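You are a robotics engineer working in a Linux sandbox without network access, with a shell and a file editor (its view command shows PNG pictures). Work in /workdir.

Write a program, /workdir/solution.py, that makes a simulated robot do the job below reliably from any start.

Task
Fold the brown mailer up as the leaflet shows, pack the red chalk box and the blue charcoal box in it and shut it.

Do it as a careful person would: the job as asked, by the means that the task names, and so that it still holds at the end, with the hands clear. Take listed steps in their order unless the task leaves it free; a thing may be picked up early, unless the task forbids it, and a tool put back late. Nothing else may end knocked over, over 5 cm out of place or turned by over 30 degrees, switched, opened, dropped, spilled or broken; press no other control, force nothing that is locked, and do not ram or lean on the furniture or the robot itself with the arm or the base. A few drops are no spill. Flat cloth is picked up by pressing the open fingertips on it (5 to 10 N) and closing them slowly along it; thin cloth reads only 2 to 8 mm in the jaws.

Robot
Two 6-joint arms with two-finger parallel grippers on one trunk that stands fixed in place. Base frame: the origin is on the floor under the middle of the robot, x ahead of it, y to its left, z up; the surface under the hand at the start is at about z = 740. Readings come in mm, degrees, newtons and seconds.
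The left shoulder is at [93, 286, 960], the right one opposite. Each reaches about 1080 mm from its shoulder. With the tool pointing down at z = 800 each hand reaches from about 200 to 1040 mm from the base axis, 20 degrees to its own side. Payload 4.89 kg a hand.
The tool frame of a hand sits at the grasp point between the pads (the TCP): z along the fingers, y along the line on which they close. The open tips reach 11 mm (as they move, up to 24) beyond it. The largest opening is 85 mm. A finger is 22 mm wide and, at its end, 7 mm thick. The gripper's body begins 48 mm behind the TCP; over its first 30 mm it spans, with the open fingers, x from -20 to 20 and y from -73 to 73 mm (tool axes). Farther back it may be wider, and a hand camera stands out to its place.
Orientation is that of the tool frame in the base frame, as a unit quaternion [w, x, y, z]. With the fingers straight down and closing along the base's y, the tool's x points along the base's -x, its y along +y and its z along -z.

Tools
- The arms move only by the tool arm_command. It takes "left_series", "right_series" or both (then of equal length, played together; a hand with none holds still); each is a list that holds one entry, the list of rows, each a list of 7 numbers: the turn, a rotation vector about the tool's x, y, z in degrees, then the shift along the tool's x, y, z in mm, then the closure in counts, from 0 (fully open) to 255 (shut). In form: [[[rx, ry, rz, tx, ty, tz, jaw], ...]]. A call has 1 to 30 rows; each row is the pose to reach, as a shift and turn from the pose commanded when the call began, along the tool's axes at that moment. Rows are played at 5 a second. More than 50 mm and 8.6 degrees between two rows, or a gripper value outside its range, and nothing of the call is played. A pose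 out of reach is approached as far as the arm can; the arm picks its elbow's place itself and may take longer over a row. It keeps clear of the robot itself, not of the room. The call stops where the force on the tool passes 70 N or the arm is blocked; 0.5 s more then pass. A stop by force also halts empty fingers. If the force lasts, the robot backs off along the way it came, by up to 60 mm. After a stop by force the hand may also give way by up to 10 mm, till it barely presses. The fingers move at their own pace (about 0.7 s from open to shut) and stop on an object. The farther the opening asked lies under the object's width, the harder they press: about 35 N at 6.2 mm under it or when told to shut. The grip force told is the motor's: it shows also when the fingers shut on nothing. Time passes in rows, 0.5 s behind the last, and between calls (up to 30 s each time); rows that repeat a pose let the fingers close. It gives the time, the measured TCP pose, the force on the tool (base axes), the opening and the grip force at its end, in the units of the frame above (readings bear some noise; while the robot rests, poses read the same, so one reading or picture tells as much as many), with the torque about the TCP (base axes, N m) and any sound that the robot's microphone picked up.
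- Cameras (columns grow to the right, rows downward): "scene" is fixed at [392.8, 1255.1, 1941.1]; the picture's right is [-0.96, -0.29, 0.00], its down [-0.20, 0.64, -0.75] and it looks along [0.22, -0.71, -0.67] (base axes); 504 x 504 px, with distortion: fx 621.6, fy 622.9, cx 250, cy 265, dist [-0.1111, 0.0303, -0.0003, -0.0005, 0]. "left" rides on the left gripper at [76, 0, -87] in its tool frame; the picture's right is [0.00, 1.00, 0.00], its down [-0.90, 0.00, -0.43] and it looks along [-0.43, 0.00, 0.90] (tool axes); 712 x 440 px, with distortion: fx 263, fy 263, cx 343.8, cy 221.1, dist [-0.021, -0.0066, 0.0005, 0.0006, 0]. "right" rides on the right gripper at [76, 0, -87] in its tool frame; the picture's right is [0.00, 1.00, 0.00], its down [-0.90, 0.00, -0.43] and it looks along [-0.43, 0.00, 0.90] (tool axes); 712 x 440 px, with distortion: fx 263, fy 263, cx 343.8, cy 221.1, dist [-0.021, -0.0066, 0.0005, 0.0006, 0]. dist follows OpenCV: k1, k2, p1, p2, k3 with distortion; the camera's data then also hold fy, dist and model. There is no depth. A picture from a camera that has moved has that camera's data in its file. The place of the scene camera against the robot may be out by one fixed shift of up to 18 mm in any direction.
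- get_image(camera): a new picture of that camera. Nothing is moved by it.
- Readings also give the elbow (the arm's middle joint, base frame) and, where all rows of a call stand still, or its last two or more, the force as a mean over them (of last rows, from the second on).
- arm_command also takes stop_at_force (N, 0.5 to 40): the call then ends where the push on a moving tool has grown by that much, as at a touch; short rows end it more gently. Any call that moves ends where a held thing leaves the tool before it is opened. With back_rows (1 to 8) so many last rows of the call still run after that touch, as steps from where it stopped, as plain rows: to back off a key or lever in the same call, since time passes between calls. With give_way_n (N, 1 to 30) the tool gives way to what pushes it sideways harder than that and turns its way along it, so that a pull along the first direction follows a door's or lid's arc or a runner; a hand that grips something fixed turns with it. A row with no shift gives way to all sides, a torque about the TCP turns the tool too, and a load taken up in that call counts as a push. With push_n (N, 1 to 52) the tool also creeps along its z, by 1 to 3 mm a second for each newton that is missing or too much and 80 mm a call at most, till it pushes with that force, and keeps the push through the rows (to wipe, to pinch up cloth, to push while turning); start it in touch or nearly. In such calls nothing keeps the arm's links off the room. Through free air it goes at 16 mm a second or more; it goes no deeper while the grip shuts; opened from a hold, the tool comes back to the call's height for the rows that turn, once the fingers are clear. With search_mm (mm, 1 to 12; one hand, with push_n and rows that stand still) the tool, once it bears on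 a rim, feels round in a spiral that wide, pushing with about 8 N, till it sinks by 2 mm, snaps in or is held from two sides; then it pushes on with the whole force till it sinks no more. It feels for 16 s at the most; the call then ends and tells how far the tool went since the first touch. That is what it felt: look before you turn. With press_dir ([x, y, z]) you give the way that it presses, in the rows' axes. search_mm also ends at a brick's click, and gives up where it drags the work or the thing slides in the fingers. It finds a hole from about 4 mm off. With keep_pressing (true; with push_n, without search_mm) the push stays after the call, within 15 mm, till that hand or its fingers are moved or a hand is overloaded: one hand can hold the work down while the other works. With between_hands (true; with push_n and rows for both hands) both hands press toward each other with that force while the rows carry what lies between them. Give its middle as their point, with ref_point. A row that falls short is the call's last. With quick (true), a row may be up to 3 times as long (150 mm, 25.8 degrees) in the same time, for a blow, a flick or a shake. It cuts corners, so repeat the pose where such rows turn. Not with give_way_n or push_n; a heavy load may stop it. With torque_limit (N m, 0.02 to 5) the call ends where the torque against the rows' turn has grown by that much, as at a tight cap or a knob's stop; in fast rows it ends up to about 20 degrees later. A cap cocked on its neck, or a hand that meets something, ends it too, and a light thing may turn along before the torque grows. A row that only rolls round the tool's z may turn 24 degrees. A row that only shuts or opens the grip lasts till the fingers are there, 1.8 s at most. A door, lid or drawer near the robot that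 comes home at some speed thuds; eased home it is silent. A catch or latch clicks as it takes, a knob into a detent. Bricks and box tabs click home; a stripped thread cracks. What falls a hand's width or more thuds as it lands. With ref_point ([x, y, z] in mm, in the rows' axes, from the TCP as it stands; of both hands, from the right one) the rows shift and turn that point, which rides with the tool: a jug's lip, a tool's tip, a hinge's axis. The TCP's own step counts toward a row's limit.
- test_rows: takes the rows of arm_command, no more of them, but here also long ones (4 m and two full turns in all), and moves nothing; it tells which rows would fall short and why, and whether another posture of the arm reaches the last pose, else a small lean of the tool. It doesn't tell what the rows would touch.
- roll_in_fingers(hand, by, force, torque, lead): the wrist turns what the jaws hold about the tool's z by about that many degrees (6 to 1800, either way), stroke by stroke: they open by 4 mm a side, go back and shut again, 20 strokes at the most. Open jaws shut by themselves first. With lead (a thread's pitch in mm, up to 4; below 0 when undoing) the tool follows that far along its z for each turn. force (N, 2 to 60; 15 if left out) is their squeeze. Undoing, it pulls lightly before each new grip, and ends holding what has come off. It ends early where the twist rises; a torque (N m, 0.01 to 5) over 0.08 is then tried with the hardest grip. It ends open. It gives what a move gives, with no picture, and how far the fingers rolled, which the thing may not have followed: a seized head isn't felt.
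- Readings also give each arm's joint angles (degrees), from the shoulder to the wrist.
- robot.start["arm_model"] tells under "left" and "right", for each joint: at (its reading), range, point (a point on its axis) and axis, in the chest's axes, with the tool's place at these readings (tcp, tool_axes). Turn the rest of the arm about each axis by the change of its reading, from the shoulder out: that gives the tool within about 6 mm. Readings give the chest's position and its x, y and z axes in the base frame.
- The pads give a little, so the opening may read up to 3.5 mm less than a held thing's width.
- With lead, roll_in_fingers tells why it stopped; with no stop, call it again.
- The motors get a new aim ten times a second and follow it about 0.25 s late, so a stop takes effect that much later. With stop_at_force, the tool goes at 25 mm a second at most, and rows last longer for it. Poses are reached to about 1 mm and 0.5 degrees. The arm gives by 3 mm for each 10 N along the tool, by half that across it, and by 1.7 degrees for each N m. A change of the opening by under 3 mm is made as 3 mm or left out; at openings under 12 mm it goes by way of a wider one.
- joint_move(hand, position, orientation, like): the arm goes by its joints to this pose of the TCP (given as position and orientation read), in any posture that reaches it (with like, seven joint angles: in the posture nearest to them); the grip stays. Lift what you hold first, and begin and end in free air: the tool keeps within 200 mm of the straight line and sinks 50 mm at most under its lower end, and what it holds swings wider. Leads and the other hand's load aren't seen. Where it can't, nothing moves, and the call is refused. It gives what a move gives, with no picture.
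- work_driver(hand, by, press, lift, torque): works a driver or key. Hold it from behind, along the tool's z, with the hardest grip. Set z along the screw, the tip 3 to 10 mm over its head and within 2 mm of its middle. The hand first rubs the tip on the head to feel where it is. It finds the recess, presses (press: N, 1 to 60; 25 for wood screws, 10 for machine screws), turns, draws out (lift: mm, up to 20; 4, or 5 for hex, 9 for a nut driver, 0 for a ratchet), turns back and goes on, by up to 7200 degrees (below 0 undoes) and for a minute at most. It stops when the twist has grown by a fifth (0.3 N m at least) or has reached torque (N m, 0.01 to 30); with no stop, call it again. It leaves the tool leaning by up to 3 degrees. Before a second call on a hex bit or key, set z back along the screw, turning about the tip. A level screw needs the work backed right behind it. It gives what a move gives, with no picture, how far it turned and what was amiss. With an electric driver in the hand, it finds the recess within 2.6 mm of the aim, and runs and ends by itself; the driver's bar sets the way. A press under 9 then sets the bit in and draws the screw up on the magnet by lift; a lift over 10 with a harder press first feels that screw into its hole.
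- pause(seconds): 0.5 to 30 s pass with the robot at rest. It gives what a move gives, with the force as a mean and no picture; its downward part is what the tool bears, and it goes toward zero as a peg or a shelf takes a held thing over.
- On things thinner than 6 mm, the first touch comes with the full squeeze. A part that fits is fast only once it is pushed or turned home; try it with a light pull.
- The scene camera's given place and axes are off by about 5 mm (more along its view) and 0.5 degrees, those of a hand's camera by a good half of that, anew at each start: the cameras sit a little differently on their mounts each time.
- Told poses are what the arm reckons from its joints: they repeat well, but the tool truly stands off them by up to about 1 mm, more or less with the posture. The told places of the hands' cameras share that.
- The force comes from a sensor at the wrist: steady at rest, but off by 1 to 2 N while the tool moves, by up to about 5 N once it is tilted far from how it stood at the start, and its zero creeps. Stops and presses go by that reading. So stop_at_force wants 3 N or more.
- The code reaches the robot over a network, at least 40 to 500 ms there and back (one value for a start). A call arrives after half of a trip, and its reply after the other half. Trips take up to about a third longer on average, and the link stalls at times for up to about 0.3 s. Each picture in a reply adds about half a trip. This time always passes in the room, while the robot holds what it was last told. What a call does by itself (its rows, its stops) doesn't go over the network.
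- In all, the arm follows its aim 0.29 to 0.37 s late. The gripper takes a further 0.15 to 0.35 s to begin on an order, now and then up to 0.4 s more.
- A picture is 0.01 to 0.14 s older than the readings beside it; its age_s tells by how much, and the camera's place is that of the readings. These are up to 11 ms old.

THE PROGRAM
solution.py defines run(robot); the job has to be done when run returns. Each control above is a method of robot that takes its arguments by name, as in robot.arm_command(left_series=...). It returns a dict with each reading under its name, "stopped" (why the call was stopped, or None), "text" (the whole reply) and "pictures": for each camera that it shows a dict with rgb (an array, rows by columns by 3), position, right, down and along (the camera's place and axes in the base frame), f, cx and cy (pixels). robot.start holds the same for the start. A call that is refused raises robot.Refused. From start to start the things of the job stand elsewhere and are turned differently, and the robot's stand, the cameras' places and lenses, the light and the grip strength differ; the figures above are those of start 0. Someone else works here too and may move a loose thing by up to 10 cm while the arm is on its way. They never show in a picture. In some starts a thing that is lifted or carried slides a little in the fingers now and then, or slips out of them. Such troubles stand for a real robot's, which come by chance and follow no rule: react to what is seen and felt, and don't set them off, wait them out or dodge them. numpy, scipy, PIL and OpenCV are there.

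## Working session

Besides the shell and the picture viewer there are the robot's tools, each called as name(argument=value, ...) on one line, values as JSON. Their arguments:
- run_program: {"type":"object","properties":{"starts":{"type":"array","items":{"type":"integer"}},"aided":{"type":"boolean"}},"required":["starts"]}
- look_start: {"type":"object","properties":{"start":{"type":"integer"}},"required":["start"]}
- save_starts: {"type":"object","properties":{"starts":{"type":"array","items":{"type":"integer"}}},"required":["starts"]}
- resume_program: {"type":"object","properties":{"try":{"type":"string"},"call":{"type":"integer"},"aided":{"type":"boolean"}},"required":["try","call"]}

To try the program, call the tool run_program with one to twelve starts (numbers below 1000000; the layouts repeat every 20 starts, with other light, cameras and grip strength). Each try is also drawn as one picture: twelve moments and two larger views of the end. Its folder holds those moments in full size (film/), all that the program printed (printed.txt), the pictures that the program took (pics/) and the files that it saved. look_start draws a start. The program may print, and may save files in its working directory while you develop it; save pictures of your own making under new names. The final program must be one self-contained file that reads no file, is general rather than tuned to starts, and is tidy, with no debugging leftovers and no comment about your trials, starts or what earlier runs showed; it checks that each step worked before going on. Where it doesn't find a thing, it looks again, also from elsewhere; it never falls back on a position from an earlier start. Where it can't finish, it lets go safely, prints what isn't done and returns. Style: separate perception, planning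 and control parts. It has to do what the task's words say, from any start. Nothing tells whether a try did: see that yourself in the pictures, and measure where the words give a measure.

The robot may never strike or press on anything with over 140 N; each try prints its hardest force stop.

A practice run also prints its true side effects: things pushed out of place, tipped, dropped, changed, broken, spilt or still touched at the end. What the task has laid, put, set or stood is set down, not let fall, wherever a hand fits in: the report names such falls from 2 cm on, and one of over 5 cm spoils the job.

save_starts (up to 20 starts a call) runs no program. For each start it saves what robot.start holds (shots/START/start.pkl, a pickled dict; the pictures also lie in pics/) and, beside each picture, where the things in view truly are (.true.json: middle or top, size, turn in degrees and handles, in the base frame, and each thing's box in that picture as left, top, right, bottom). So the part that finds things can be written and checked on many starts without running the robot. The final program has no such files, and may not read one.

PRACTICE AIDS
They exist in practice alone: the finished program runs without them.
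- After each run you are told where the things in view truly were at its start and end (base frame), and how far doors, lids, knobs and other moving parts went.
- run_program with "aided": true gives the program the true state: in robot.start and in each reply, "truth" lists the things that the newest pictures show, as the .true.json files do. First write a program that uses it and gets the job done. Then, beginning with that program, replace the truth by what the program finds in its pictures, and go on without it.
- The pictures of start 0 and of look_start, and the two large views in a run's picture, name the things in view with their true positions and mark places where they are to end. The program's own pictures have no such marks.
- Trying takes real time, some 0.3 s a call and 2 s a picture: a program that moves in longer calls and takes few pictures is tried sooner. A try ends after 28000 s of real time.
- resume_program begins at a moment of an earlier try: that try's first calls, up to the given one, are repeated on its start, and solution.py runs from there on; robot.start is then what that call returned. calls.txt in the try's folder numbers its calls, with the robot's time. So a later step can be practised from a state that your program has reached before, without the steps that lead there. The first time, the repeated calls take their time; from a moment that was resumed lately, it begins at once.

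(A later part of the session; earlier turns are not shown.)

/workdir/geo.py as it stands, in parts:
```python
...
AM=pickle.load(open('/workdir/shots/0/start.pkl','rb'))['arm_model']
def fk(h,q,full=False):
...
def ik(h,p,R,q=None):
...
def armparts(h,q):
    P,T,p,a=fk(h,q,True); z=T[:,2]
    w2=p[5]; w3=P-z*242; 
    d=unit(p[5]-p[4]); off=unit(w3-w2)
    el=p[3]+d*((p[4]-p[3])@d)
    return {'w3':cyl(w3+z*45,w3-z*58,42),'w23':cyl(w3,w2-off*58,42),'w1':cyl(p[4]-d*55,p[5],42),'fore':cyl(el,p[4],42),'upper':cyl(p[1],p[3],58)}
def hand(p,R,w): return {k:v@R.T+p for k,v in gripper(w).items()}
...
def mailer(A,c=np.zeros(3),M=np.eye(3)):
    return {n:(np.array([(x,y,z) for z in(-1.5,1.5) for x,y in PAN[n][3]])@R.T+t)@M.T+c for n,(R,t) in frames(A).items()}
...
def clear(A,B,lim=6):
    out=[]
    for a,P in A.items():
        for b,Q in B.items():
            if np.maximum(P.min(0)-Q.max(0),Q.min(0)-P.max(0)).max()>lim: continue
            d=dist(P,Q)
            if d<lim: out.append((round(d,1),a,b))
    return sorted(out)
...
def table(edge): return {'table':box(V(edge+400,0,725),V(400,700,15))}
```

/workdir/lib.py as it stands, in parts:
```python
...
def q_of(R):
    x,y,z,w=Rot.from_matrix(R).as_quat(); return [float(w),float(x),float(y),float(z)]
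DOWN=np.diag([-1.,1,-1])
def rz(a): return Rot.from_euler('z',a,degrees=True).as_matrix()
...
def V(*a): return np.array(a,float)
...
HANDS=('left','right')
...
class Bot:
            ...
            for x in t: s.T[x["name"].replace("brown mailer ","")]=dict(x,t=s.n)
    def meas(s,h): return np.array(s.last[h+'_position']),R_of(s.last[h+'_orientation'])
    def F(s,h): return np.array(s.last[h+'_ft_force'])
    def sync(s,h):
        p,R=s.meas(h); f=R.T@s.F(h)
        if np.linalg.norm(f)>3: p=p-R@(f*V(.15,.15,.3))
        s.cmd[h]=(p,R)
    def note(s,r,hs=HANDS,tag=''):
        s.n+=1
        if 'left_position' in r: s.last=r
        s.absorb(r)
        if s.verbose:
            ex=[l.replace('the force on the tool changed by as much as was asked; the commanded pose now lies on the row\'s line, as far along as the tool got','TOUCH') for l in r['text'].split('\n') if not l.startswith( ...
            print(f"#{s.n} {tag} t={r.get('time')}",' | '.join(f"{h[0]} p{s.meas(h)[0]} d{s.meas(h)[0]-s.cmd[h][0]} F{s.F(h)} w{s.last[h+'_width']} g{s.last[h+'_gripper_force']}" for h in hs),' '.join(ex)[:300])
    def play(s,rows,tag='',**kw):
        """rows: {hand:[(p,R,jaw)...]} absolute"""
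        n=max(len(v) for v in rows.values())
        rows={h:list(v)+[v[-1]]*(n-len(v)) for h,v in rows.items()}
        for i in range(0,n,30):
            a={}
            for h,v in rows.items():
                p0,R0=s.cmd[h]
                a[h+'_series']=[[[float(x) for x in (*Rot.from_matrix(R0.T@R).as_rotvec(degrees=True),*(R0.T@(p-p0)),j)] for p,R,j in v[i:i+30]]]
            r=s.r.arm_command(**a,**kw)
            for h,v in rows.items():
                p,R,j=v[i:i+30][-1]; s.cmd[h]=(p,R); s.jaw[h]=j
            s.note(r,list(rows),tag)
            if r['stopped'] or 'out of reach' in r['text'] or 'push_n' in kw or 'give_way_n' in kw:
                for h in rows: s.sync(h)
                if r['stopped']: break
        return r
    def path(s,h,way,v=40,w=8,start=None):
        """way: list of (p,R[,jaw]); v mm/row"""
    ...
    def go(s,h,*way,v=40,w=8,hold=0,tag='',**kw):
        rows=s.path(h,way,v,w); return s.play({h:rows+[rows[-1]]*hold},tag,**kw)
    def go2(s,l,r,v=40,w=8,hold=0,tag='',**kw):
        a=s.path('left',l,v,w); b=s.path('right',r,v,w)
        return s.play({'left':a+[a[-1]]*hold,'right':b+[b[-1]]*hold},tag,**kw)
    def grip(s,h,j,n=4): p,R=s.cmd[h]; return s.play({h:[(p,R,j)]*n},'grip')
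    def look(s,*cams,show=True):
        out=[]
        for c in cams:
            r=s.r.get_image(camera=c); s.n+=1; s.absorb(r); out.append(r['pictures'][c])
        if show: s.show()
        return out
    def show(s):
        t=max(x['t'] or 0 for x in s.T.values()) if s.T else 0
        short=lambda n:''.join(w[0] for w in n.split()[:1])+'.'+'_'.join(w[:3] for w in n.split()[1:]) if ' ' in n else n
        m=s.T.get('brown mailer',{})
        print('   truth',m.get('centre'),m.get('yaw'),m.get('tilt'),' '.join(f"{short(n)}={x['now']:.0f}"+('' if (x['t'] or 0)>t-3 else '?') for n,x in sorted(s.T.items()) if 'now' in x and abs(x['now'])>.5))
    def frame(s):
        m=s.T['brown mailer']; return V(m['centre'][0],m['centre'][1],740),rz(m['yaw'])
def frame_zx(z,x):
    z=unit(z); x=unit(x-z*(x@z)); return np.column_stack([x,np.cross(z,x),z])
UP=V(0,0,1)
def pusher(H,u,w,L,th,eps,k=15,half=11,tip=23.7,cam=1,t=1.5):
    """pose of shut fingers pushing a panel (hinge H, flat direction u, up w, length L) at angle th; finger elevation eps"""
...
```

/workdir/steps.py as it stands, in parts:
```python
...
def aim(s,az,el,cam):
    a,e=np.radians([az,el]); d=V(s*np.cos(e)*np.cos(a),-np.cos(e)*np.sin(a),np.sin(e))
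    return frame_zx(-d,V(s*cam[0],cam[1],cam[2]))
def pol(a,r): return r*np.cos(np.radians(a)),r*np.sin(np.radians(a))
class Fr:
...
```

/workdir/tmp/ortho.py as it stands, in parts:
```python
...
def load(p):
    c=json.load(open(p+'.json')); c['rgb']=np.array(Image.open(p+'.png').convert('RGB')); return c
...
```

View /workdir/runs/009_start9/film.png

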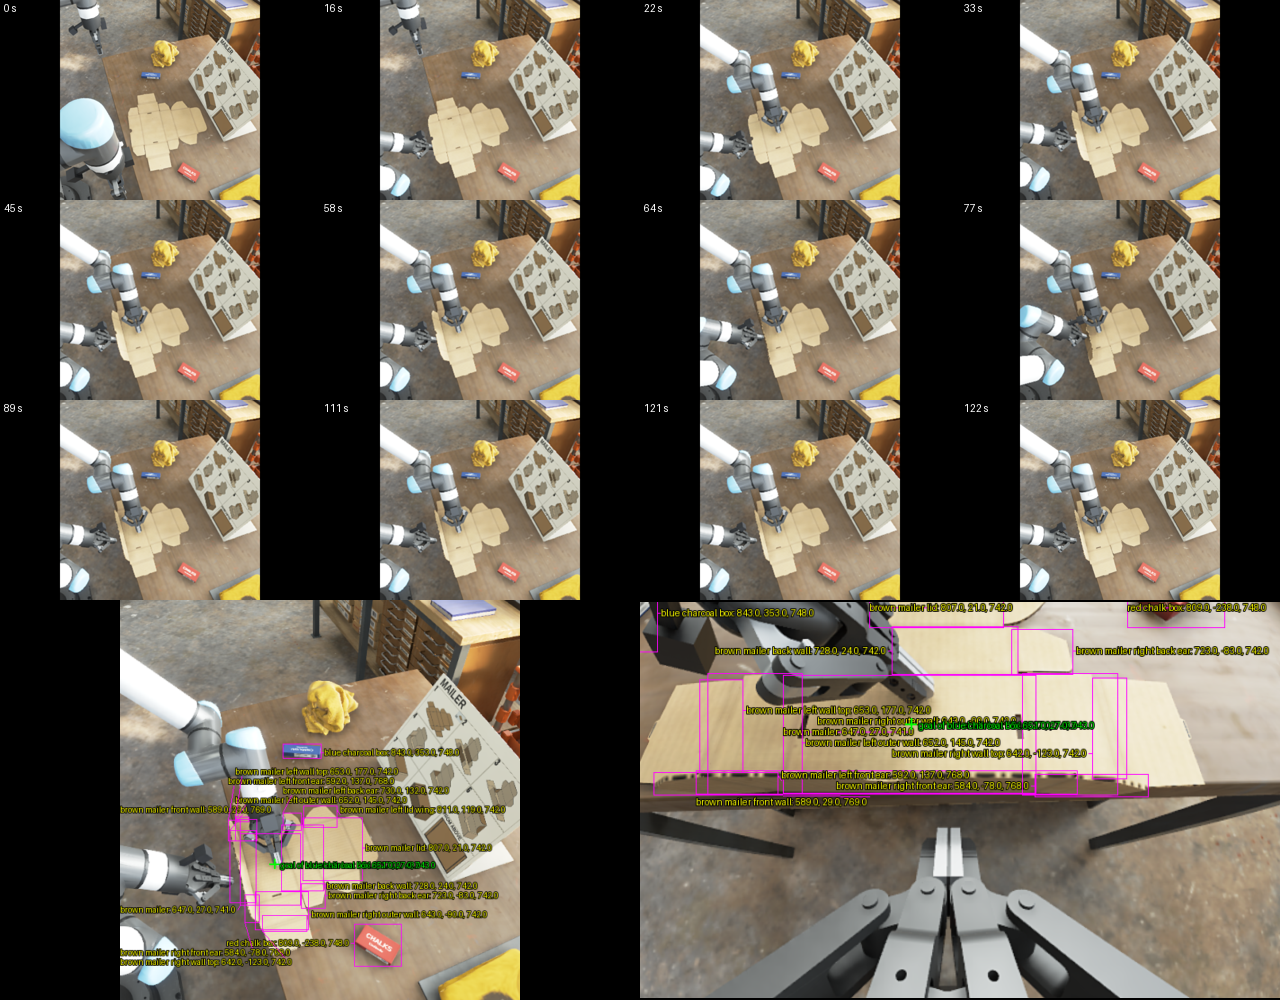

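```bash
cd /workdir
python - <<'E'
import re
s=open('lib.py').read()
s=s.replace("""            if r['stopped'] or 'out of reach' in r['text'] or 'push_n' in kw or 'give_way_n' in kw:
                for h in rows: s.sync(h)
                if r['stopped']: break
""","""            if r['stopped'] or 'out of reach' in r['text'] or 'push_n' in kw or 'give_way_n' in kw:
                for h in rows: s.sync(h)
                if r['stopped']: break
""")
s=s.replace("    def grip(s,h,j,n=4)","""    def free(s,h,d,j=None,v=40):
        p,R=s.cmd[h]; t=p+np.array(d,float)
        for i in range(3):
            r=s.go(h,(t,R,j),v=v,hold=1,tag='free')
            if not r['stopped']: break
        s.cmd[h]=s.meas(h)
    def grip(s,h,j,n=4)""")
open('lib.py','w').write(s)
E
cat > tmp/chk.py <<'E'
import sys; sys.path.insert(0,'/workdir')
from geo import *
from steps import Fr,aim,pol
F=Fr(V(612,0,740),rz(-90))
def low(R,tip,z=3):
    return V(tip[0],tip[1],z+11*abs(R[2,0])+7*abs(R[2,1]))
for e in (15,18,22):
    R=aim(-1,90,e,(0,0,-1)); p,Rw,_=F(low(R,(-10,0)),R)
    q,err=ik('left',p,Rw); print(e,q,err)
    H=hand(p,Rw,0); H.update(armparts('left',q))
    for a in (0,135,142,148): print('  ',a,clear(H,{**mailer({'back wall':a},F.c,F.M),**table(592)},10)[:5])
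for e in (25,30):
  R=aim(1,0,e,(0,0,1))
  for a in (6,45,90,120,145):
    y,z=pol(a,118); p,Rw,_=F((100,51.5+y,z+1.5),R); q,err=ik('right',p,Rw); H2=hand(p,Rw,0); H2.update(armparts('right',q))
    print(e,a,q,round(err,1),clear(H2,H,40)[:2],clear(H2,table(592),15)[:2])
E
python tmp/chk.py
```

```text
15 [ 38.8  68.6   0.  102.8 242.3 127.3  11.8] 0.06101677367300113
   0 [(np.float64(0.0), 'pad+', 'base'), (np.float64(0.0), 'pad-', 'base'), (np.float64(2.6), 'spring+', 'base'), (np.float64(2.6), 'spring-', 'base'), (np.float64(3.0), 'pad+', 'table')]
   135 [(np.float64(0.0), 'pad+', 'base'), (np.float64(0.0), 'pad-', 'base'), (np.float64(2.6), 'spring+', 'base'), (np.float64(2.6), 'spring-', 'base'), (np.float64(3.0), 'pad+', 'table')]
   142 [(np.float64(0.0), 'pad+', 'base'), (np.float64(0.0), 'pad-', 'base'), (np.float64(2.6), 'spring+', 'base'), (np.float64(2.6), 'spring-', 'base'), (np.float64(3.0), 'pad+', 'table')]
   148 [(np.float64(0.0), 'block', 'tuck flap'), (np.float64(0.0), 'pad+', 'base'), (np.float64(0.0), 'pad-', 'base'), (np.float64(2.6), 'spring+', 'base'), (np.float64(2.6), 'spring-', 'base')]
18 [ 38.6  66.4   0.  104.5 238.3 126.4  13.8] 0.003720439290751997
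   0 [(np.float64(0.0), 'pad+', 'base'), (np.float64(0.0), 'pad-', 'base'), (np.float64(3.0), 'pad+', 'table'), (np.float64(3.0), 'pad-', 'table'), (np.float64(4.8), 'spring+', 'base')]
   135 [(np.float64(0.0), 'pad+', 'base'), (np.float64(0.0), 'pad-', 'base'), (np.float64(3.0), 'pad+', 'table'), (np.float64(3.0), 'pad-', 'table'), (np.float64(4.8), 'spring+', 'base')]
   142 [(np.float64(0.0), 'pad+', 'base'), (np.float64(0.0), 'pad-', 'base'), (np.float64(3.0), 'pad+', 'table'), (np.float64(3.0), 'pad-', 'table'), (np.float64(4.8), 'spring+', 'base')]
   148 [(np.float64(0.0), 'block', 'tuck flap'), (np.float64(0.0), 'pad+', 'base'), (np.float64(0.0), 'pad-', 'base'), (np.float64(3.0), 'pad+', 'table'), (np.float64(3.0), 'pad-', 'table')]
22 [ 38.1  63.4   0.  106.6 232.9 124.9  16.4] 0.12502737995461208
   0 [(np.float64(0.0), 'pad+', 'base'), (np.float64(0.0), 'pad-', 'base'), (np.float64(3.0), 'pad+', 'table'), (np.float64(3.0), 'pad-', 'table'), (np.float64(5.8), 'back+', 'base')]
   135 [(np.float64(0.0), 'pad+', 'base'), (np.float64(0.0), 'pad-', 'base'), (np.float64(3.0), 'pad+', 'table'), (np.float64(3.0), 'pad-', 'table'), (np.float64(5.8), 'back+', 'base')]
   142 [(np.float64(0.0), 'block', 'tuck flap'), (np.float64(0.0), 'pad+', 'base'), (np.float64(0.0), 'pad-', 'base'), (np.float64(3.0), 'pad+', 'table'), (np.float64(3.0), 'pad-', 'table')]
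   148 [(np.float64(0.0), 'block', 'tuck flap'), (np.float64(0.0), 'body', 'tuck flap'), (np.float64(0.0), 'pad+', 'base'), (np.float64(0.0), 'pad-', 'base'), (np.float64(2.6), 'block', 'lid')]
25 6 [ -4.4  58.4   0.   81.6 130.7  25.4  79.7] 0.0 [] [(np.float64(3.8), 'pad+', 'table'), (np.float64(3.8), 'pad-', 'table')]
25 45 [ -4.6  48.    0.   89.7 127.9  25.4  79.2] 0.0 [] []
25 90 [ -5.2  36.8   0.  105.3 131.   25.5  77.7] 0.0 [] []
25 120 [ -5.8  33.6   0.  115.6 136.9  25.6  76.4] 0.0 [] []
25 145 [ -6.3  35.5   0.  121.8 144.1  25.7  75.4] 0.0 [] []
30 6 [ -3.5  56.9   0.   81.9 132.7  30.2  83. ] 0.2 [] [(np.float64(4.3), 'pad+', 'table'), (np.float64(4.3), 'pad-', 'table')]
30 45 [ -3.7  46.6   0.   89.6 129.8  30.2  82.6] 0.3 [] []
30 90 [ -4.2  35.3   0.  105.  133.1  30.3  81.6] 0.0 [] []
30 120 [ -4.7  31.9   0.  115.4 139.3  30.3  80.7] 0.0 [] []
30 145 [ -5.   33.6   0.  121.8 146.8  30.4  80. ] 0.0 [] []
```

```bash
cd /workdir && cat > steps.py <<'E'
from lib import *
def tiplen(w): return np.sqrt(57.5**2-(w/2-5.7)**2)-33.5
def jaw(w): return 255 if w<=0 else max(0,(85.2-w)*3)
def aim(s,az,el,cam):
    """fingers point at the work from side s; az 0 = from the side, 90 = from the front"""
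    a,e=np.radians([az,el]); d=V(s*np.cos(e)*np.cos(a),-np.cos(e)*np.sin(a),np.sin(e))
    return frame_zx(-d,V(s*cam[0],cam[1],cam[2]))
def pol(a,r): return r*np.cos(np.radians(a)),r*np.sin(np.radians(a))
def drop(R): return 11*abs(R[2,0])+7*abs(R[2,1])
class Fr:
    def __init__(s,c,M): s.c,s.M=c,M
    def pt(s,*p): return s.c+s.M@V(*p)
    def loc(s,p): return s.M.T@(p-s.c)
    def __call__(s,tip,R,w=0): return (s.c+s.M@(V(*tip)-R[:,2]*tiplen(w)),s.M@R,jaw(w))
HN={1:'right',-1:'left'}
def press(b,h,f,n=8):
    p,R=b.cmd[h]; return b.go(h,(p,R),hold=n,push_n=f,press_dir=list(R.T@V(0,0,-1)),keep_pressing=True,tag='press')
def slide(b,h,c0,yaw0,c1,yaw1,f=15):
    R=rz(yaw0+90)@DOWN
    b.go(h,(c0+V(0,0,100),R,0),(c0+V(0,0,18),R))
    b.go(h,(c0+V(0,0,18),R),hold=6,push_n=f)
    z=b.cmd[h][0][2]
    b.go(h,(V(c1[0],c1[1],z),rz(yaw1-yaw0)@R),v=15,w=5,push_n=f)
    b.free(h,(0,0,100))
def back(b,F,edge):
    RL=aim(-1,90,18,(0,0,-1)); R=aim(1,0,28,(0,0,1)); d=drop(RL)
    b.go2([F((-60,-120,200),RL),F((-30,-92,d+20),RL)],[F((220,100,150),R),F((145,170,60),R),F((145,170,13),R)])
    b.go('left',F((-30,-92,d+3-22),RL),v=6,hold=1,tag='seesaw'); b.show()
    b.go('right',F((98,170,13),R),v=15,tag='under'); b.show()
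    b.go('left',F((-30,-92,d+30),RL),F((-10,5,d+30),RL),F((-10,5,d+12),RL),v=15); b.show()
    press(b,'left',38); b.show()
    def P(a): y,z=pol(a,118); return F((98,51.5+y,z+1.5),R)
    b.go('right',*[P(a) for a in np.linspace(10,100,13)],tag='back'); b.show()
    for a0,a1 in((100,125),(125,135),(135,143)):
        b.go('right',*[P(a) for a in np.linspace(a0,a1,4)[1:]],hold=1,tag='back'); b.show()
    b.go('right',*[P(a) for a in np.linspace(135,55,9)],F((220,110,120),R)); b.show()
    b.free('left',(0,0,40)); b.show()
def front(b,F):
    H=aim(-1,0,78,(0,-1,0))
    P=lambda th:pusher(F.pt(45,-51.5,1.5),F.M@V(0,-1,0),UP,58,th,45 if th<100 else 45+(th-100)*.6,cam=-1)
    p,R=P(-14); u=F.M@V(0,-30,0)
    b.go('left',F((-45,-60,120),b.cmd['left'][1]@np.eye(3) if 0 else F.M.T@b.cmd['left'][1]),F((-45,-10,100),H),F((-45,22,14),H)); press(b,'left',35)
    b.go('right',F((200,-100,150),F.M.T@R),(p+u+V(0,0,100),R,255),(p+u,R),(p,R))
    b.go('right',*[P(t) for t in np.linspace(-6,150,21)],hold=1,tag='front'); b.show()
    b.go('right',*[P(t) for t in np.linspace(140,60,9)])
    p,R=b.cmd['right']; b.go('right',(p+F.M@V(30,-40,60),R)); b.show()
E
cat > solution.py <<'E'
import sys; sys.path.insert(0,'/workdir')
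from steps import *
def run(robot):
    b=Bot(robot)
    c,M=b.frame(); yaw=b.T['brown mailer']['yaw']
    slide(b,'right',c,yaw,V(604,10,740),-88,f=18)
    b.go('right',(V(700,-100,1000),DOWN)); b.look('right')
    F=Fr(*b.frame())
    back(b,F,592-F.c[0]); b.look('scene')
    F=Fr(*b.frame())
    front(b,F); b.look('right','scene')
E
```

```text
(no output)
```

run_program(starts=[9], aided=true)

```text
start 9: the program ran to its end; ended at 68 s after 27 calls; force stops 0; side effects: order mailer is still touched; picture: runs/011_start9/film.png
truly, at the start (base frame, mm): brown mailer middle [739.0, 25.0, 741.0], turned -99.0 degrees; red chalk box middle [809.0, -238.0, 748.0], turned -54.0 degrees; brown mailer inside top [743.0, 24.0, 743.0], turned -99.0 degrees; blue charcoal box middle [843.0, 353.0, 748.0], turned 155.0 degrees; brown mailer right inner wall middle [710.0, -154.0, 741.0], turned to -0.0 degrees (shut 90.0, open 0.0); brown mailer right front ear middle [644.0, -69.0, 741.0], turned to -0.0 degrees (shut 90.0, open 0.0); brown mailer right wall top middle [715.0, -123.0, 741.0], turned to -0.0 degrees (shut 90.0, open 0.0); brown mailer left front ear middle [677.0, 143.0, 741.0], turned to -0.0 degrees (shut 90.0, open 0.0); brown mailer left inner wall middle [767.0, 204.0, 741.0], turned to -0.0 degrees (shut 90.0, open 0.0); brown mailer right outer wall middle [720.0, -91.0, 741.0], turned to -0.0 degrees (shut 90.0, open 0.0); brown mailer left wall top middle [762.0, 173.0, 741.0], turned to -0.0 degrees (shut 90.0, open 0.0); brown mailer left outer wall middle [757.0, 141.0, 741.0], turned to -0.0 degrees (shut 90.0, open 0.0); brown mailer right back ear middle [800.0, -94.0, 741.0], turned to 0.0 degrees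 (shut 90.0, open 0.0); brown mailer front wall middle [659.0, 37.0, 741.0], turned to 0.0 degrees (shut 90.0, open 0.0); brown mailer left back ear middle [833.0, 118.0, 741.0], turned to 0.0 degrees (shut 90.0, open 0.0)
truly, at the end (base frame, mm): brown mailer middle [613.0, 16.0, 741.0], turned -89.0 degrees; red chalk box middle [809.0, -238.0, 748.0], turned -54.0 degrees; brown mailer inside top [617.0, 16.0, 743.0], turned -89.0 degrees; blue charcoal box middle [843.0, 353.0, 748.0], turned 155.0 degrees; brown mailer back wall middle [674.0, 17.0, 769.0], turned to 71.7 degrees (shut 90.0, open 0.0); brown mailer left back ear middle [671.0, 124.0, 768.0], turned to -1.1 degrees (shut 90.0, open 0.0); brown mailer left outer wall middle [611.0, 133.0, 742.0], turned to 0.0 degrees (shut 90.0, open 0.0); brown mailer front wall middle [553.0, 15.0, 769.0], turned to 72.8 degrees (shut 90.0, open 0.0); brown mailer left front ear middle [551.0, 122.0, 768.0], turned to -0.8 degrees (shut 90.0, open 0.0); brown mailer left wall top middle [610.0, 166.0, 742.0], turned to 0.0 degrees (shut 90.0, open 0.0); brown mailer lid middle [697.0, 17.0, 844.0], turned to 1.2 degrees (shut 90.0, open 0.0); brown mailer left lid wing middle [695.0, 116.0, 845.0], turned to 0.1 degrees (shut 90.0, open 0.0); brown mailer right front ear middle [555.0, -93.0, 768.0], turned to -0.8 degrees (shut 90.0, open 0.0); brown mailer left inner wall middle [609.0, 197.0, 742.0], turned to 0.0 degrees (shut 90.0, open 0.0); brown mailer right back ear middle [676.0, -90.0, 768.0], turned to -1.1 degrees (shut 90.0, open 0.0); brown mailer right outer wall middle [615.0, -102.0, 742.0], turned to 0.1 degrees (shut 90.0, open 0.0)
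truly, parts that move: brown mailer right inner wall turns from 90 (shut) to 0 (open) degrees: -0 at the start, -0 to -0 on the way, 0 at the end; brown mailer right front ear turns from 90 (shut) to 0 (open) degrees: -0 at the start, -12.6 to 0.1 on the way, -0.8 at the end; brown mailer right wall top turns from 90 (shut) to 0 (open) degrees: -0 at the start, -0 to -0 on the way, 0 at the end; brown mailer left front ear turns from 90 (shut) to 0 (open) degrees: -0 at the start, -12.6 to 0.1 on the way, -0.8 at the end; brown mailer left inner wall turns from 90 (shut) to 0 (open) degrees: -0 at the start, -0 to -0 on the way, 0 at the end; brown mailer right outer wall turns from 90 (shut) to 0 (open) degrees: -0 at the start, -0 to 0.1 on the way, 0.1 at the end; brown mailer left wall top turns from 90 (shut) to 0 (open) degrees: -0 at the start, -0 to -0 on the way, 0 at the end; brown mailer left outer wall turns from 90 (shut) to 0 (open) degrees: -0 at the start, -0 to 0.1 on the way, 0 at the end
.8  46.  738.8] d[0.4 0.  0. ] F[-1.8 -0.3  0.4] w0.0 g25.0 
   truth [611.0, 16.0, 746.0] -90.0 15 
#10 under t=22.7 r p[ 782.  -102.7  764.9] d[0.  0.2 0.8] F[-2.   0.1 -1.3] w0.0 g28.0 
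   truth [611.0, 16.0, 746.0] -90.0 15 
#11  t=26.2 l p[594.3  26.2 769.7] d[-0.1  0.2 -0.1] F[-1.3 -0.5  0.2] w0.0 g26.0 
   truth [610.0, 16.0, 745.0] -90.0 13 
#12 press t=28.9 l p[594.9  26.3 758.4] d[  0.5   0.3 -11.4] F[-1.6  1.7 37.1] w0.0 g24.5 
   truth [611.0, 16.0, 741.0] -90.0 0 b.wal=11 lid=5 r.lid_win=15
#13 back t=33.3 r p[ 642.6 -102.3  869.9] d[-0.4  0.6  1.1] F[-0.8  0.4  0. ] w0.0 g28.4 
   truth [611.0, 16.0, 741.0] -90.0 0 b.wal=97 lid=7 r.lid_win=19
#14 back t=35.0 r p[ 596.2 -102.3  848.9] d[ 0.4  0.6 -0.4] F[ 0.2 -1.  -1.1] w0.0 g28.2 
   truth [611.0, 16.0, 741.0] -90.0 0 b.wal=123 lid=7 r.lid_win=19
#15 back t=36.7 r p[ 580.3 -102.4  836.3] d[0.2 0.5 0.2] F[-0.3  0.1 -0.3] w0.0 g28.2 
   truth [611.0, 16.0, 741.0] -90.0 0 b.wal=133 lid=7 r.lid_win=18
#16 back t=38.4 r p[ 570.  -102.4  823.8] d[0.7 0.5 0.2] F[ 0.  -0.1  0.3] w0.0 g28.3 
   truth [611.0, 16.0, 741.0] -90.0 0 b.wal=137 l.bac_ear=-5 lid=11 r.bac_ear=-5 r.lid_win=24
#17  t=42.8 r p[ 722.3 -223.5  872.5] d[0.3 1.4 1.4] F[-2.   0.8 -1.5] w0.0 g27.9 
   truth [611.0, 16.0, 741.0] -90.0 0 b.wal=72 l.bac_ear=-1 lid=1 r.bac_ear=-1 r.lid_win=10
#18 free t=44.1 l p[596.1  25.9 783. ] d[-0.7 -0.1 -9.4] F[-1.2 -0.4 -0.8] w0.0 g26.3 
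   truth [611.0, 16.0, 741.0] -90.0 0 b.wal=72 l.bac_ear=-1 lid=1 r.bac_ear=-1 r.lid_win=10
   truth [611.0, 16.0, 741.0] -90.0 0 b.wal=72 l.bac_ear=-1 lid=1 r.bac_ear=-1 r.lid_win=10
#20  t=48.5 l p[633.   65.1 777.9] d[ 0.  -0.8  0.7] F[ 0.1 -1.   1.1] w0.0 g26.1 
#21 press t=51.2 l p[632.6  65.4 765.7] d[ -0.4  -0.5 -11.5] F[-9.3  2.3 34.7] w0.0 g25.0 
#22  t=58.2 r p[489.7 -29.  724.3] d[ 0.   0.  -0.1] F[ 0.8  0.8 -2.2] w0.0 g28.0 
#23 front t=63.5 r p[577.3 -28.6 788.6] d[-1.9  0.4  4.3] F[-7.1 -0.5  6.5] w0.0 g25.0 
   truth [613.0, 16.0, 741.0] -89.0 0 b.wal=72 f.wal=141 l.bac_ear=-1 l.fro_ear=-13 lid=1 r.bac_ear=-1 r.fro_ear=-13 r.lid_win=10
#24  t=66.2 r p[511.9 -28.9 787.1] d[-0.3  0.1  0.1] F[ 1.4  1.1 -1.3] w0.0 g28.1 
#25  t=67.5 r p[472.  -58.3 847.1] d[-0.2  0.7  0.1] F[-0.1  1.3 -2.2] w0.0 g28.4 
   truth [613.0, 16.0, 741.0] -89.0 0 b.wal=72 f.wal=73 l.bac_ear=-1 l.fro_ear=-1 lid=1 r.bac_ear=-1 r.fro_ear=-1 r.lid_win=10?
   truth [613.0, 16.0, 741.0] -89.0 0 b.wal=72 f.wal=73 l.bac_ear=-1 l.fro_ear=-1 lid=1 r.bac_ear=-1 r.fro_ear=-1 r.lid_win=10?
```

```bash
cd /workdir
cat >> steps.py <<'E'
def ear(b,F,s,e,top=145,dbg=False):
    """s side (+1 right), e end (+1 back, -1 front)"""
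    h=HN[s]; R=aim(s,0,45,(0,-1,0))
    def P(a,z=22):
        r,off=(38,-11) if a<=90 else (np.interp(a,[90,125],[16,33]),11)
        x,y=pol(a,r); nx,ny=pol(a-90,1.5)
        yw=np.interp(a,[0,60,100,145],[58,53,54,60])
        return F((s*(85+x+nx+5),e*(yw-y-ny-off),z),R)
    b.go(h,F((s*170,e*85,70),R),F((s*130,e*85,22),R))
    if dbg:
        for a0,a1 in((0,45),(45,90),(90,120),(120,top)):
            b.go(h,*[P(a) for a in np.linspace(a0,a1,6)],hold=1,tag='ear'); b.show()
    else: b.go(h,*[P(a) for a in np.linspace(0,top,15)],hold=1,tag='ear'); b.show()
    b.go(h,*[P(a) for a in np.linspace(top,90,4)],F((s*125,e*25,30),R),F((s*170,e*25,70),R)); b.show()
def swing(b,F,h,tip,R,via):
    b.go(h,F(via,F.M.T@b.cmd[h][1]),F(via,R),F(tip,R))
def holder(b,F,s,f=30):
    """the hand of side s presses the base down"""
    h=HN[s]; R=aim(s,0,65,(1,0,-1))
    b.go(h,F((s*110,0,150),R),F((s*40,3,90),R),F((s*20,5,18),R)); press(b,h,f)
def unhold(b,F,s):
    h=HN[s]; b.free(h,F.M@V(s*10,0,50)); p,R=b.cmd[h]; b.go(h,(p+F.M@V(s*30,0,70),R),(p+F.M@V(s*160,-20,110),R))
E
cat > solution.py <<'E'
import sys; sys.path.insert(0,'/workdir')
from steps import *
def run(robot):
    b=Bot(robot); b.look('scene')
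    F=Fr(*b.frame())
    b.go('right',F((200,-100,120),aim(1,0,45,(0,-1,0))))
    ear(b,F,1,-1,dbg=True); ear(b,F,1,1,dbg=True)
    b.look('right','scene')
E
```

```text
(no output)
```

resume_program(try="011_start9", call=25, aided=true)

```text
start 9: the program ran to its end; ended at 97 s after 16 calls; force stops 0; side effects: order mailer is still touched; picture: runs/012_start9/film.png
truly, at the start (base frame, mm): brown mailer middle [739.0, 25.0, 741.0], turned -99.0 degrees; red chalk box middle [809.0, -238.0, 748.0], turned -54.0 degrees; brown mailer inside top [743.0, 24.0, 743.0], turned -99.0 degrees; blue charcoal box middle [843.0, 353.0, 748.0], turned 155.0 degrees; brown mailer right inner wall middle [710.0, -154.0, 741.0], turned to -0.0 degrees (shut 90.0, open 0.0); brown mailer right front ear middle [644.0, -69.0, 741.0], turned to -0.0 degrees (shut 90.0, open 0.0); brown mailer right wall top middle [715.0, -123.0, 741.0], turned to -0.0 degrees (shut 90.0, open 0.0); brown mailer left front ear middle [677.0, 143.0, 741.0], turned to -0.0 degrees (shut 90.0, open 0.0); brown mailer left inner wall middle [767.0, 204.0, 741.0], turned to -0.0 degrees (shut 90.0, open 0.0); brown mailer right outer wall middle [720.0, -91.0, 741.0], turned to -0.0 degrees (shut 90.0, open 0.0); brown mailer left wall top middle [762.0, 173.0, 741.0], turned to -0.0 degrees (shut 90.0, open 0.0); brown mailer left outer wall middle [757.0, 141.0, 741.0], turned to -0.0 degrees (shut 90.0, open 0.0); brown mailer right back ear middle [800.0, -94.0, 741.0], turned to 0.0 degrees (shut 90.0, open 0.0); brown mailer front wall middle [659.0, 37.0, 741.0], turned to 0.0 degrees (shut 90.0, open 0.0); brown mailer left back ear middle [833.0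, 118.0, 741.0], turned to 0.0 degrees (shut 90.0, open 0.0)
truly, at the end (base frame, mm): brown mailer middle [613.0, 16.0, 741.0], turned -89.0 degrees; red chalk box middle [809.0, -238.0, 748.0], turned -54.0 degrees; brown mailer inside top [617.0, 16.0, 743.0], turned -89.0 degrees; blue charcoal box middle [843.0, 353.0, 748.0], turned 155.0 degrees; brown mailer back wall middle [677.0, 17.0, 768.0], turned to 65.2 degrees (shut 90.0, open 0.0); brown mailer left back ear middle [675.0, 124.0, 766.0], turned to -1.1 degrees (shut 90.0, open 0.0); brown mailer left outer wall middle [611.0, 133.0, 742.0], turned to 0.0 degrees (shut 90.0, open 0.0); brown mailer right inner wall middle [616.0, -166.0, 742.0], turned to -0.0 degrees (shut 90.0, open 0.0); brown mailer right wall top middle [616.0, -134.0, 742.0], turned to 0.0 degrees (shut 90.0, open 0.0); brown mailer front wall middle [551.0, 15.0, 768.0], turned to 67.6 degrees (shut 90.0, open 0.0); brown mailer left front ear middle [549.0, 122.0, 767.0], turned to -0.8 degrees (shut 90.0, open 0.0); brown mailer left wall top middle [611.0, 166.0, 742.0], turned to 0.0 degrees (shut 90.0, open 0.0); brown mailer right back ear middle [658.0, -75.0, 776.0], turned to 73.6 degrees (shut 90.0, open 0.0); brown mailer right outer wall middle [615.0, -102.0, 742.0], turned to 0.1 degrees (shut 90.0, open 0.0); brown mailer right lid wing middle [708.0, -80.0, 841.0], turned to 10.0 degrees (shut 90.0, open 0.0); brown mailer lid middle [709.0, 17.0, 840.0], turned to 0.7 degrees (shut 90.0, open 0.0)
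truly, parts that move: brown mailer right inner wall turns from 90 (shut) to 0 (open) degrees: -0 at the start, -0 to -0 on the way, -0 at the end; brown mailer right front ear turns from 90 (shut) to 0 (open) degrees: -0 at the start, -12.6 to 142.7 on the way, 74.3 at the end; brown mailer right wall top turns from 90 (shut) to 0 (open) degrees: -0 at the start, -0 to -0 on the way, 0 at the end; brown mailer left front ear turns from 90 (shut) to 0 (open) degrees: -0 at the start, -12.6 to 0.1 on the way, -0.8 at the end; brown mailer left inner wall turns from 90 (shut) to 0 (open) degrees: -0 at the start, -0 to -0 on the way, 0 at the end; brown mailer right outer wall turns from 90 (shut) to 0 (open) degrees: -0 at the start, -0 to 0.1 on the way, 0.1 at the end; brown mailer left wall top turns from 90 (shut) to 0 (open) degrees: -0 at the start, -0 to -0 on the way, 0 at the end; brown mailer left outer wall turns from 90 (shut) to 0 (open) degrees: -0 at the start, -0 to 0.1 on the way, 0 at the end
l.fro_ear=-1 lid=1 r.bac_ear=-1 r.fro_ear=-1
#2  t=70.5 r p[ 516.2 -203.   876.9] d[-0.6 -0.5  0.1] F[-1.5  1.1 -0.4] w0.0 g28.0 
#3  t=72.1 r p[ 530.3 -131.9  778.4] d[-0.3  0.3 -0.4] F[-0.7  0.3 -0.6] w0.0 g27.7 
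#4 ear t=74.4 r p[ 575.8 -120.   778.4] d[-0.1 -0.6 -0.4] F[-3.2 -0.3 -0.1] w0.0 g28.3 
   truth [613.0, 16.0, 741.0] -89.0 0 b.wal=72 f.wal=82 l.bac_ear=-1 l.fro_ear=-1 lid=1 r.bac_ear=-1 r.fro_ear=43
#5 ear t=76.7 r p[587.9 -93.  779.1] d[-0.2 -0.3  0.3] F[-0.8 -0.8 -0.7] w0.0 g27.6 
   truth [613.0, 16.0, 741.0] -89.0 0 b.wal=72 f.wal=80 l.bac_ear=-1 l.fro_ear=-1 lid=1 r.bac_ear=-1 r.fro_ear=88
#6 ear t=79.0 r p[596.3 -77.8 779.7] d[ 0.1 -0.7  0.9] F[-0.5 -1.5 -0.7] w0.0 g28.1 
   truth [613.0, 16.0, 741.0] -89.0 0 b.wal=72 f.wal=77 l.bac_ear=-1 l.fro_ear=-1 lid=1 r.bac_ear=-1 r.fro_ear=116
#7 ear t=81.3 r p[585.8 -65.5 779.1] d[ 0.2 -0.4  0.3] F[-0.4  0.2  0.1] w0.0 g28.5 
   truth [613.0, 16.0, 741.0] -89.0 0 b.wal=72 f.wal=68 l.bac_ear=-1 l.fro_ear=-1 lid=1 r.bac_ear=-1 r.fro_ear=143
#8  t=83.5 r p[ 590.4 -171.7  826.5] d[-0.9 -0.5 -0.3] F[-0.9  0.6 -0.6] w0.0 g28.4 
   truth [613.0, 16.0, 741.0] -89.0 0 b.wal=72 f.wal=68 l.bac_ear=-1 l.fro_ear=-1 lid=1 r.bac_ear=-1 r.fro_ear=74
#9  t=85.4 r p[ 700.5 -130.   778.9] d[-0.  -0.7  0.1] F[-1.3  0.2 -0.9] w0.0 g28.2 
#10 ear t=87.7 r p[ 654.1 -118.6  778.8] d[-0.7 -0.6  0. ] F[-0.3 -0.7 -0.7] w0.0 g27.8 
   truth [613.0, 16.0, 741.0] -89.0 0 b.wal=76 f.wal=68 l.bac_ear=-1 l.fro_ear=-1 lid=1 r.bac_ear=46 r.fro_ear=74 r.lid_win=10
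#11 ear t=90.0 r p[641.6 -92.3 778.9] d[-0.  -0.5  0.1] F[-1.5 -1.2 -0.8] w0.0 g28.1 
   truth [613.0, 16.0, 741.0] -89.0 0 b.wal=76 f.wal=68 l.bac_ear=-1 l.fro_ear=-1 lid=1 r.bac_ear=87 r.fro_ear=74 r.lid_win=10
#12 ear t=92.2 r p[633.2 -77.  779.2] d[ 0.1 -0.6  0.4] F[-1.1 -1.1 -1. ] w0.0 g28.4 
   truth [613.0, 16.0, 741.0] -89.0 0 b.wal=74 f.wal=68 l.bac_ear=-1 l.fro_ear=-1 lid=1? r.bac_ear=116 r.fro_ear=74 r.lid_win=10
#13 ear t=94.5 r p[643.  -64.5 779.6] d[-0.2 -0.4  0.8] F[-2.2 -0.9 -2.1] w0.0 g28.1 
   truth [613.0, 16.0, 741.0] -89.0 0 b.wal=65 f.wal=68 l.bac_ear=-1 l.fro_ear=-1 lid=1? r.bac_ear=141 r.fro_ear=74 r.lid_win=10
#14  t=96.8 r p[ 640.5 -171.2  826.6] d[-0.8 -0.9 -0.2] F[-0.9  0.2 -1.8] w0.0 g28.8 
   truth [613.0, 16.0, 741.0] -89.0 0 b.wal=65 f.wal=68 l.bac_ear=-1 l.fro_ear=-1 lid=1 r.bac_ear=74 r.fro_ear=74 r.lid_win=10
   truth [613.0, 16.0, 741.0] -89.0 0 b.wal=65 f.wal=68 l.bac_ear=-1 l.fro_ear=-1 lid=1 r.bac_ear=74 r.fro_ear=74? r.lid_win=10
```

```bash
cd /workdir
cat runs/012_start9/calls.txt | tail -5
cat >> steps.py <<'E'
def rod(b,F,s):
    h=HN[s]; R=aim(s,90,8,(0,0,1))
    P=lambda x,z,y=-8:F((s*x,y,z),R)
    b.go(h,F((s*190,-110,100),F.M.T@b.cmd[h][1]),P(190,60,-100),P(190,-20,-80),P(190,-20,-31))
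    b.go(h,P(190,14,-31),P(188,26,-28),P(186,30,-8),v=10,tag='lift'); b.show()
    def A(a): x,z=pol(a,102); return P(88+x,z+1.5)
    b.go(h,*[A(a) for a in np.linspace(20,84,9)],hold=1,tag='arc'); b.show()
    for x,z in((80,98),(62,90),(48,78),(42,68)):
        b.go(h,P(x,z),v=10,hold=1,tag='over'); b.show()
def rod_off(b,F,s):
    h=HN[s]; R=aim(s,90,8,(0,0,1))
    P=lambda x,z,y=-8:F((s*x,y,z),R)
    b.go(h,P(55,90),P(90,105),P(140,100),P(175,90),P(185,110,-80),v=20); b.show()
E
cat > solution.py <<'E'
import sys; sys.path.insert(0,'/workdir')
from steps import *
def run(robot):
    b=Bot(robot); b.look('scene')
    F=Fr(*b.frame())
    rod(b,F,1); b.look('right','scene'); rod_off(b,F,1)
    b.look('right','scene')
E
```

```text
37 92.2 s arm_command
38 94.5 s arm_command
39 96.8 s arm_command
40 97.0 s get_image
41 97.3 s get_image
```

resume_program(try="012_start9", call=39, aided=true)

```text
start 9: the program ran to its end; ended at 110 s after 13 calls; force stops 0; side effects: order mailer is still touched; picture: runs/013_start9/film.png
truly, at the start (base frame, mm): brown mailer middle [739.0, 25.0, 741.0], turned -99.0 degrees; red chalk box middle [809.0, -238.0, 748.0], turned -54.0 degrees; brown mailer inside top [743.0, 24.0, 743.0], turned -99.0 degrees; blue charcoal box middle [843.0, 353.0, 748.0], turned 155.0 degrees; brown mailer right inner wall middle [710.0, -154.0, 741.0], turned to -0.0 degrees (shut 90.0, open 0.0); brown mailer right front ear middle [644.0, -69.0, 741.0], turned to -0.0 degrees (shut 90.0, open 0.0); brown mailer right wall top middle [715.0, -123.0, 741.0], turned to -0.0 degrees (shut 90.0, open 0.0); brown mailer left front ear middle [677.0, 143.0, 741.0], turned to -0.0 degrees (shut 90.0, open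 0.0); brown mailer left inner wall middle [767.0, 204.0, 741.0], turned to -0.0 degrees (shut 90.0, open 0.0); brown mailer right outer wall middle [720.0, -91.0, 741.0], turned to -0.0 degrees (shut 90.0, open 0.0); brown mailer left wall top middle [762.0, 173.0, 741.0], turned to -0.0 degrees (shut 90.0, open 0.0); brown mailer left outer wall middle [757.0, 141.0, 741.0], turned to -0.0 degrees (shut 90.0, open 0.0); brown mailer right back ear middle [800.0, -94.0, 741.0], turned to 0.0 degrees (shut 90.0, open 0.0); brown mailer front wall middle [659.0, 37.0, 741.0], turned to 0.0 degrees (shut 90.0, open 0.0); brown mailer left back ear middle [833.0, 118.0, 741.0], turned to 0.0 degrees (shut 90.0, open 0.0)
truly, at the end (base frame, mm): brown mailer middle [613.0, 16.0, 741.0], turned -89.0 degrees; red chalk box middle [809.0, -238.0, 748.0], turned -54.0 degrees; brown mailer inside top [617.0, 16.0, 743.0], turned -89.0 degrees; blue charcoal box middle [843.0, 353.0, 748.0], turned 155.0 degrees; brown mailer back wall middle [677.0, 17.0, 768.0], turned to 65.2 degrees (shut 90.0, open 0.0); brown mailer left back ear middle [675.0, 124.0, 766.0], turned to -1.1 degrees (shut 90.0, open 0.0); brown mailer left outer wall middle [611.0, 133.0, 742.0], turned to 0.0 degrees (shut 90.0, open 0.0); brown mailer front wall middle [551.0, 15.0, 768.0], turned to 67.6 degrees (shut 90.0, open 0.0); brown mailer left front ear middle [549.0, 122.0, 767.0], turned to -0.8 degrees (shut 90.0, open 0.0); brown mailer left wall top middle [611.0, 166.0, 742.0], turned to 0.0 degrees (shut 90.0, open 0.0); brown mailer lid middle [710.0, 17.0, 840.0], turned to 0.7 degrees (shut 90.0, open 0.0); brown mailer left lid wing middle [708.0, 115.0, 840.0], turned to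 0.1 degrees (shut 90.0, open 0.0); brown mailer right front ear middle [573.0, -76.0, 775.0], turned to 74.3 degrees (shut 90.0, open 0.0); brown mailer right inner wall middle [616.0, -166.0, 742.0], turned to -0.0 degrees (shut 90.0, open 0.0); brown mailer left inner wall middle [610.0, 197.0, 742.0], turned to 0.0 degrees (shut 90.0, open 0.0); brown mailer right wall top middle [616.0, -134.0, 742.0], turned to 0.0 degrees (shut 90.0, open 0.0)
truly, parts that move: brown mailer right inner wall turns from 90 (shut) to 0 (open) degrees: -0 at the start, -0 to -0 on the way, -0 at the end; brown mailer right front ear turns from 90 (shut) to 0 (open) degrees: -0 at the start, -0.8 to 142.7 on the way, 74.3 at the end; brown mailer right wall top turns from 90 (shut) to 0 (open) degrees: -0 at the start, -0 to -0 on the way, 0 at the end; brown mailer left front ear turns from 90 (shut) to 0 (open) degrees: -0 at the start, -0.8 to -0 on the way, -0.8 at the end; brown mailer left inner wall turns from 90 (shut) to 0 (open) degrees: -0 at the start, -0 to -0 on the way, 0 at the end; brown mailer right outer wall turns from 90 (shut) to 0 (open) degrees: -0 at the start, -0 to 0.1 on the way, 0.1 at the end; brown mailer left wall top turns from 90 (shut) to 0 (open) degrees: -0 at the start, -0 to -0 on the way, 0 at the end; brown mailer left outer wall turns from 90 (shut) to 0 (open) degrees: -0 at the start, -0 to -0 on the way, 0 at the end
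4 r.lid_win=10
#4 arc t=103.0 r p[ 504.7 -185.1  829.9] d[ -78.5 -101.9  -16.3] F[-1.6  2.4 -2.8] w0.0 g28.2 right hand out of reach, approached as far as the arm can: row 1 (row 1: joint 4 at its end (1 is at the shoulder); short by 8.0 mm and 7.0 degrees)
   truth [613.0, 16.0, 741.0] -89.0 0 b.wal=65 f.wal=68 l.bac_ear=-1 l.fro_ear=-1 lid=1 r.bac_ear=74 r.fro_ear=74 r.lid_win=10?
#5 over t=104.0 r p[ 506.6 -182.9  830.6] d[ -76.3 -118.4  -10.7] F[-2.1  1.4 -2.2] w0.0 g28.3 right hand out of reach, approached as far as the arm can: row 1 (row 1: joint 4 at its end (1 is at the shoulder); short by 7.0 mm and 4.0 degrees)
   truth [613.0, 16.0, 741.0] -89.0 0 b.wal=65 f.wal=68 l.bac_ear=-1 l.fro_ear=-1 lid=1 r.bac_ear=74 r.fro_ear=74 r.lid_win=10?
#6 over t=105.1 r p[ 509.1 -181.1  831.5] d[ -73.5 -134.6   -1.8] F[-1.9  2.  -2.9] w0.0 g28.2 right hand out of reach, approached as far as the arm can: row 1 (row 1: joint 4 at its end (1 is at the shoulder); short by 7.0 mm and 4.0 degrees)
   truth [613.0, 16.0, 741.0] -89.0 0 b.wal=65 f.wal=68 l.bac_ear=-1 l.fro_ear=-1 lid=1 r.bac_ear=74 r.fro_ear=74 r.lid_win=10?
#7 over t=106.2 r p[ 513.7 -178.   832. ] d[ -68.7 -145.5   10.7] F[-1.9  1.3 -3. ] w0.0 g28.0 right hand out of reach, approached as far as the arm can: row 1 (row 1: joint 4 at its end (1 is at the shoulder); short by 5.0 mm and 3.0 degrees)
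   truth [613.0, 16.0, 741.0] -89.0 0 b.wal=65 f.wal=68 l.bac_ear=-1 l.fro_ear=-1 lid=1 r.bac_ear=74 r.fro_ear=74 r.lid_win=10?
#8 over t=107.3 r p[ 517.9 -173.9  832.5] d[ -64.4 -147.4   21.2] F[-1.8  2.1 -2.8] w0.0 g28.2 right hand out of reach, approached as far as the arm can: row 1 (row 1: joint 4 at its end (1 is at the shoulder); short by 5.0 mm and 3.0 degrees)
   truth [613.0, 16.0, 741.0] -89.0 0 b.wal=65 f.wal=68 l.bac_ear=-1 l.fro_ear=-1 lid=1 r.bac_ear=74 r.fro_ear=74 r.lid_win=10?
   truth [613.0, 16.0, 741.0] -89.0 0 b.wal=65 f.wal=68 l.bac_ear=-1 l.fro_ear=-1 lid=1 r.bac_ear=74? r.fro_ear=74 r.lid_win=10?
#11  t=108.9 r p[ 519.6 -171.9  832.5] d[  6.8  -1.1 -20.8] F[-1.6  1.3 -2.9] w0.0 g28.4 right hand out of reach, approached as far as the arm can: row 1 (row 1: joint 4 at its end (1 is at the shoulder); short by 14.0 mm and 7.0 degrees)
   truth [613.0, 16.0, 741.0] -89.0 0 b.wal=65 f.wal=68 l.bac_ear=-1 l.fro_ear=-1 lid=1 r.bac_ear=74? r.fro_ear=74 r.lid_win=10?
   truth [613.0, 16.0, 741.0] -89.0 0 b.wal=65 f.wal=68 l.bac_ear=-1 l.fro_ear=-1 lid=1 r.bac_ear=74? r.fro_ear=74 r.lid_win=10?
```

```bash
cd /workdir && python - <<'E'
from geo import *
for h in ('left','right'): print(h,AM[h]['range'])
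E
cat > dry.py <<'E'
"""dev only: kinematic stand-in for the robot"""
from geo import *
class Dry:
    Refused=RuntimeError
    def __init__(s,edge=592,c=(612,0),yaw=-90,start=9,quiet=False):
        st=pickle.load(open(f'/workdir/shots/{start}/start.pkl','rb')); s.edge=edge; s.quiet=quiet
        s.q={h:np.array(st[h+'_joint angles'],float) for h in HANDS}; s.w={h:85. for h in HANDS}
        s.pose={h:fk(h,s.q[h]) for h in HANDS}; s.t=0; s.n=0
        s.truth=[dict(name='brown mailer',centre=[c[0],c[1],741],yaw=yaw,tilt=0)]
        s.start=s.reply()
    def reply(s):
        r=dict(time=round(s.t,1),stopped=None,text='',truth=s.truth,pictures={c:None for c in('left','right','scene')})
        for h in HANDS:
            p,R=s.pose[h]; r.update({h+'_position':list(p),h+'_orientation':q_of(R),h+'_ft_force':[0,0,0],h+'_torque':[0,0,0],h+'_width':s.w[h],h+'_gripper_force':0,h+'_joint angles':list(s.q[h])})
        return r
    def get_image(s,camera): s.n+=1; return s.reply()
    def pause(s,seconds): s.n+=1; return s.reply()
    def arm_command(s,left_series=None,right_series=None,**kw):
        s.n+=1; ser={h:v[0] for h,v in(('left',left_series),('right',right_series)) if v}; p0=dict(s.pose); msg={}
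        N=len(next(iter(ser.values())))
        for i in range(N):
            for h,v in ser.items():
                r=v[i]; p,R=p0[h]; P=p+R@np.array(r[3:6]); T=R@Rot.from_rotvec(r[:3],degrees=True).as_matrix()
                q,e=ik(h,P,T,s.q[h]); dq=np.abs(q-s.q[h]).max(); s.q[h]=q; s.pose[h]=(P,T); s.w[h]=max(0,85.2-r[6]/3)
                rg=np.array(AM[h]['range']); m=np.minimum(q-rg[:,0],rg[:,1]-q); m[2]=99
                if e>1: msg[h+' REACH']=(i,round(e),q.round())
                elif m.min()<6: msg[h+' limit']=(i,int(m.argmin())+1,q.round())
                if dq>30: msg[h+' fast']=(i,round(dq))
                if abs(np.sin(np.radians(q[5])))<.25: msg[h+' wrist']=(i,round(q[5]))
            if i%2==0 or i==N-1:
                G={h:{**hand(*s.pose[h],s.w[h]),**armparts(h,s.q[h])} for h in HANDS}
                c=clear(G['left'],G['right'],15)
                if c and c[0][0]<msg.get('hands',(99,))[0]: msg['hands']=(float(c[0][0]),*c[0][1:],i)
                for h in ser:
                    c=[x for x in clear(G[h],table(s.edge),5) if not x[1].startswith('pad')]
                    if c: msg[h+' table']=(float(c[0][0]),c[0][1],i)
        s.t+=N*.2+.7
        if msg: print('  !! call',s.n,msg)
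        return s.reply()
E
python - <<'E'
import pickle
st=pickle.load(open('/workdir/shots/9/start.pkl','rb')); print([k for k in st])
E
```

```text
left [[-170.0, 170.0], [-95.0, 112.0], [0.0, 0.0], [2.0, 164.0], [-66.0, 273.0], [-170.0, 170.0], [-175.0, 175.0]]
right [[-170.0, 170.0], [-95.0, 112.0], [0.0, 0.0], [2.0, 164.0], [-66.0, 273.0], [-170.0, 170.0], [-175.0, 175.0]]
['stopped', 'text', 'time', 'left_position', 'left_orientation', 'left_ft_force', 'left_torque', 'left_width', 'left_gripper_force', 'left_joint angles', 'left_elbow', 'right_position', 'right_orientation', 'right_ft_force', 'right_torque', 'right_width', 'right_gripper_force', 'right_joint angles', 'right_elbow', 'chest position', 'chest axes', 'pictures', 'arm_model']
```

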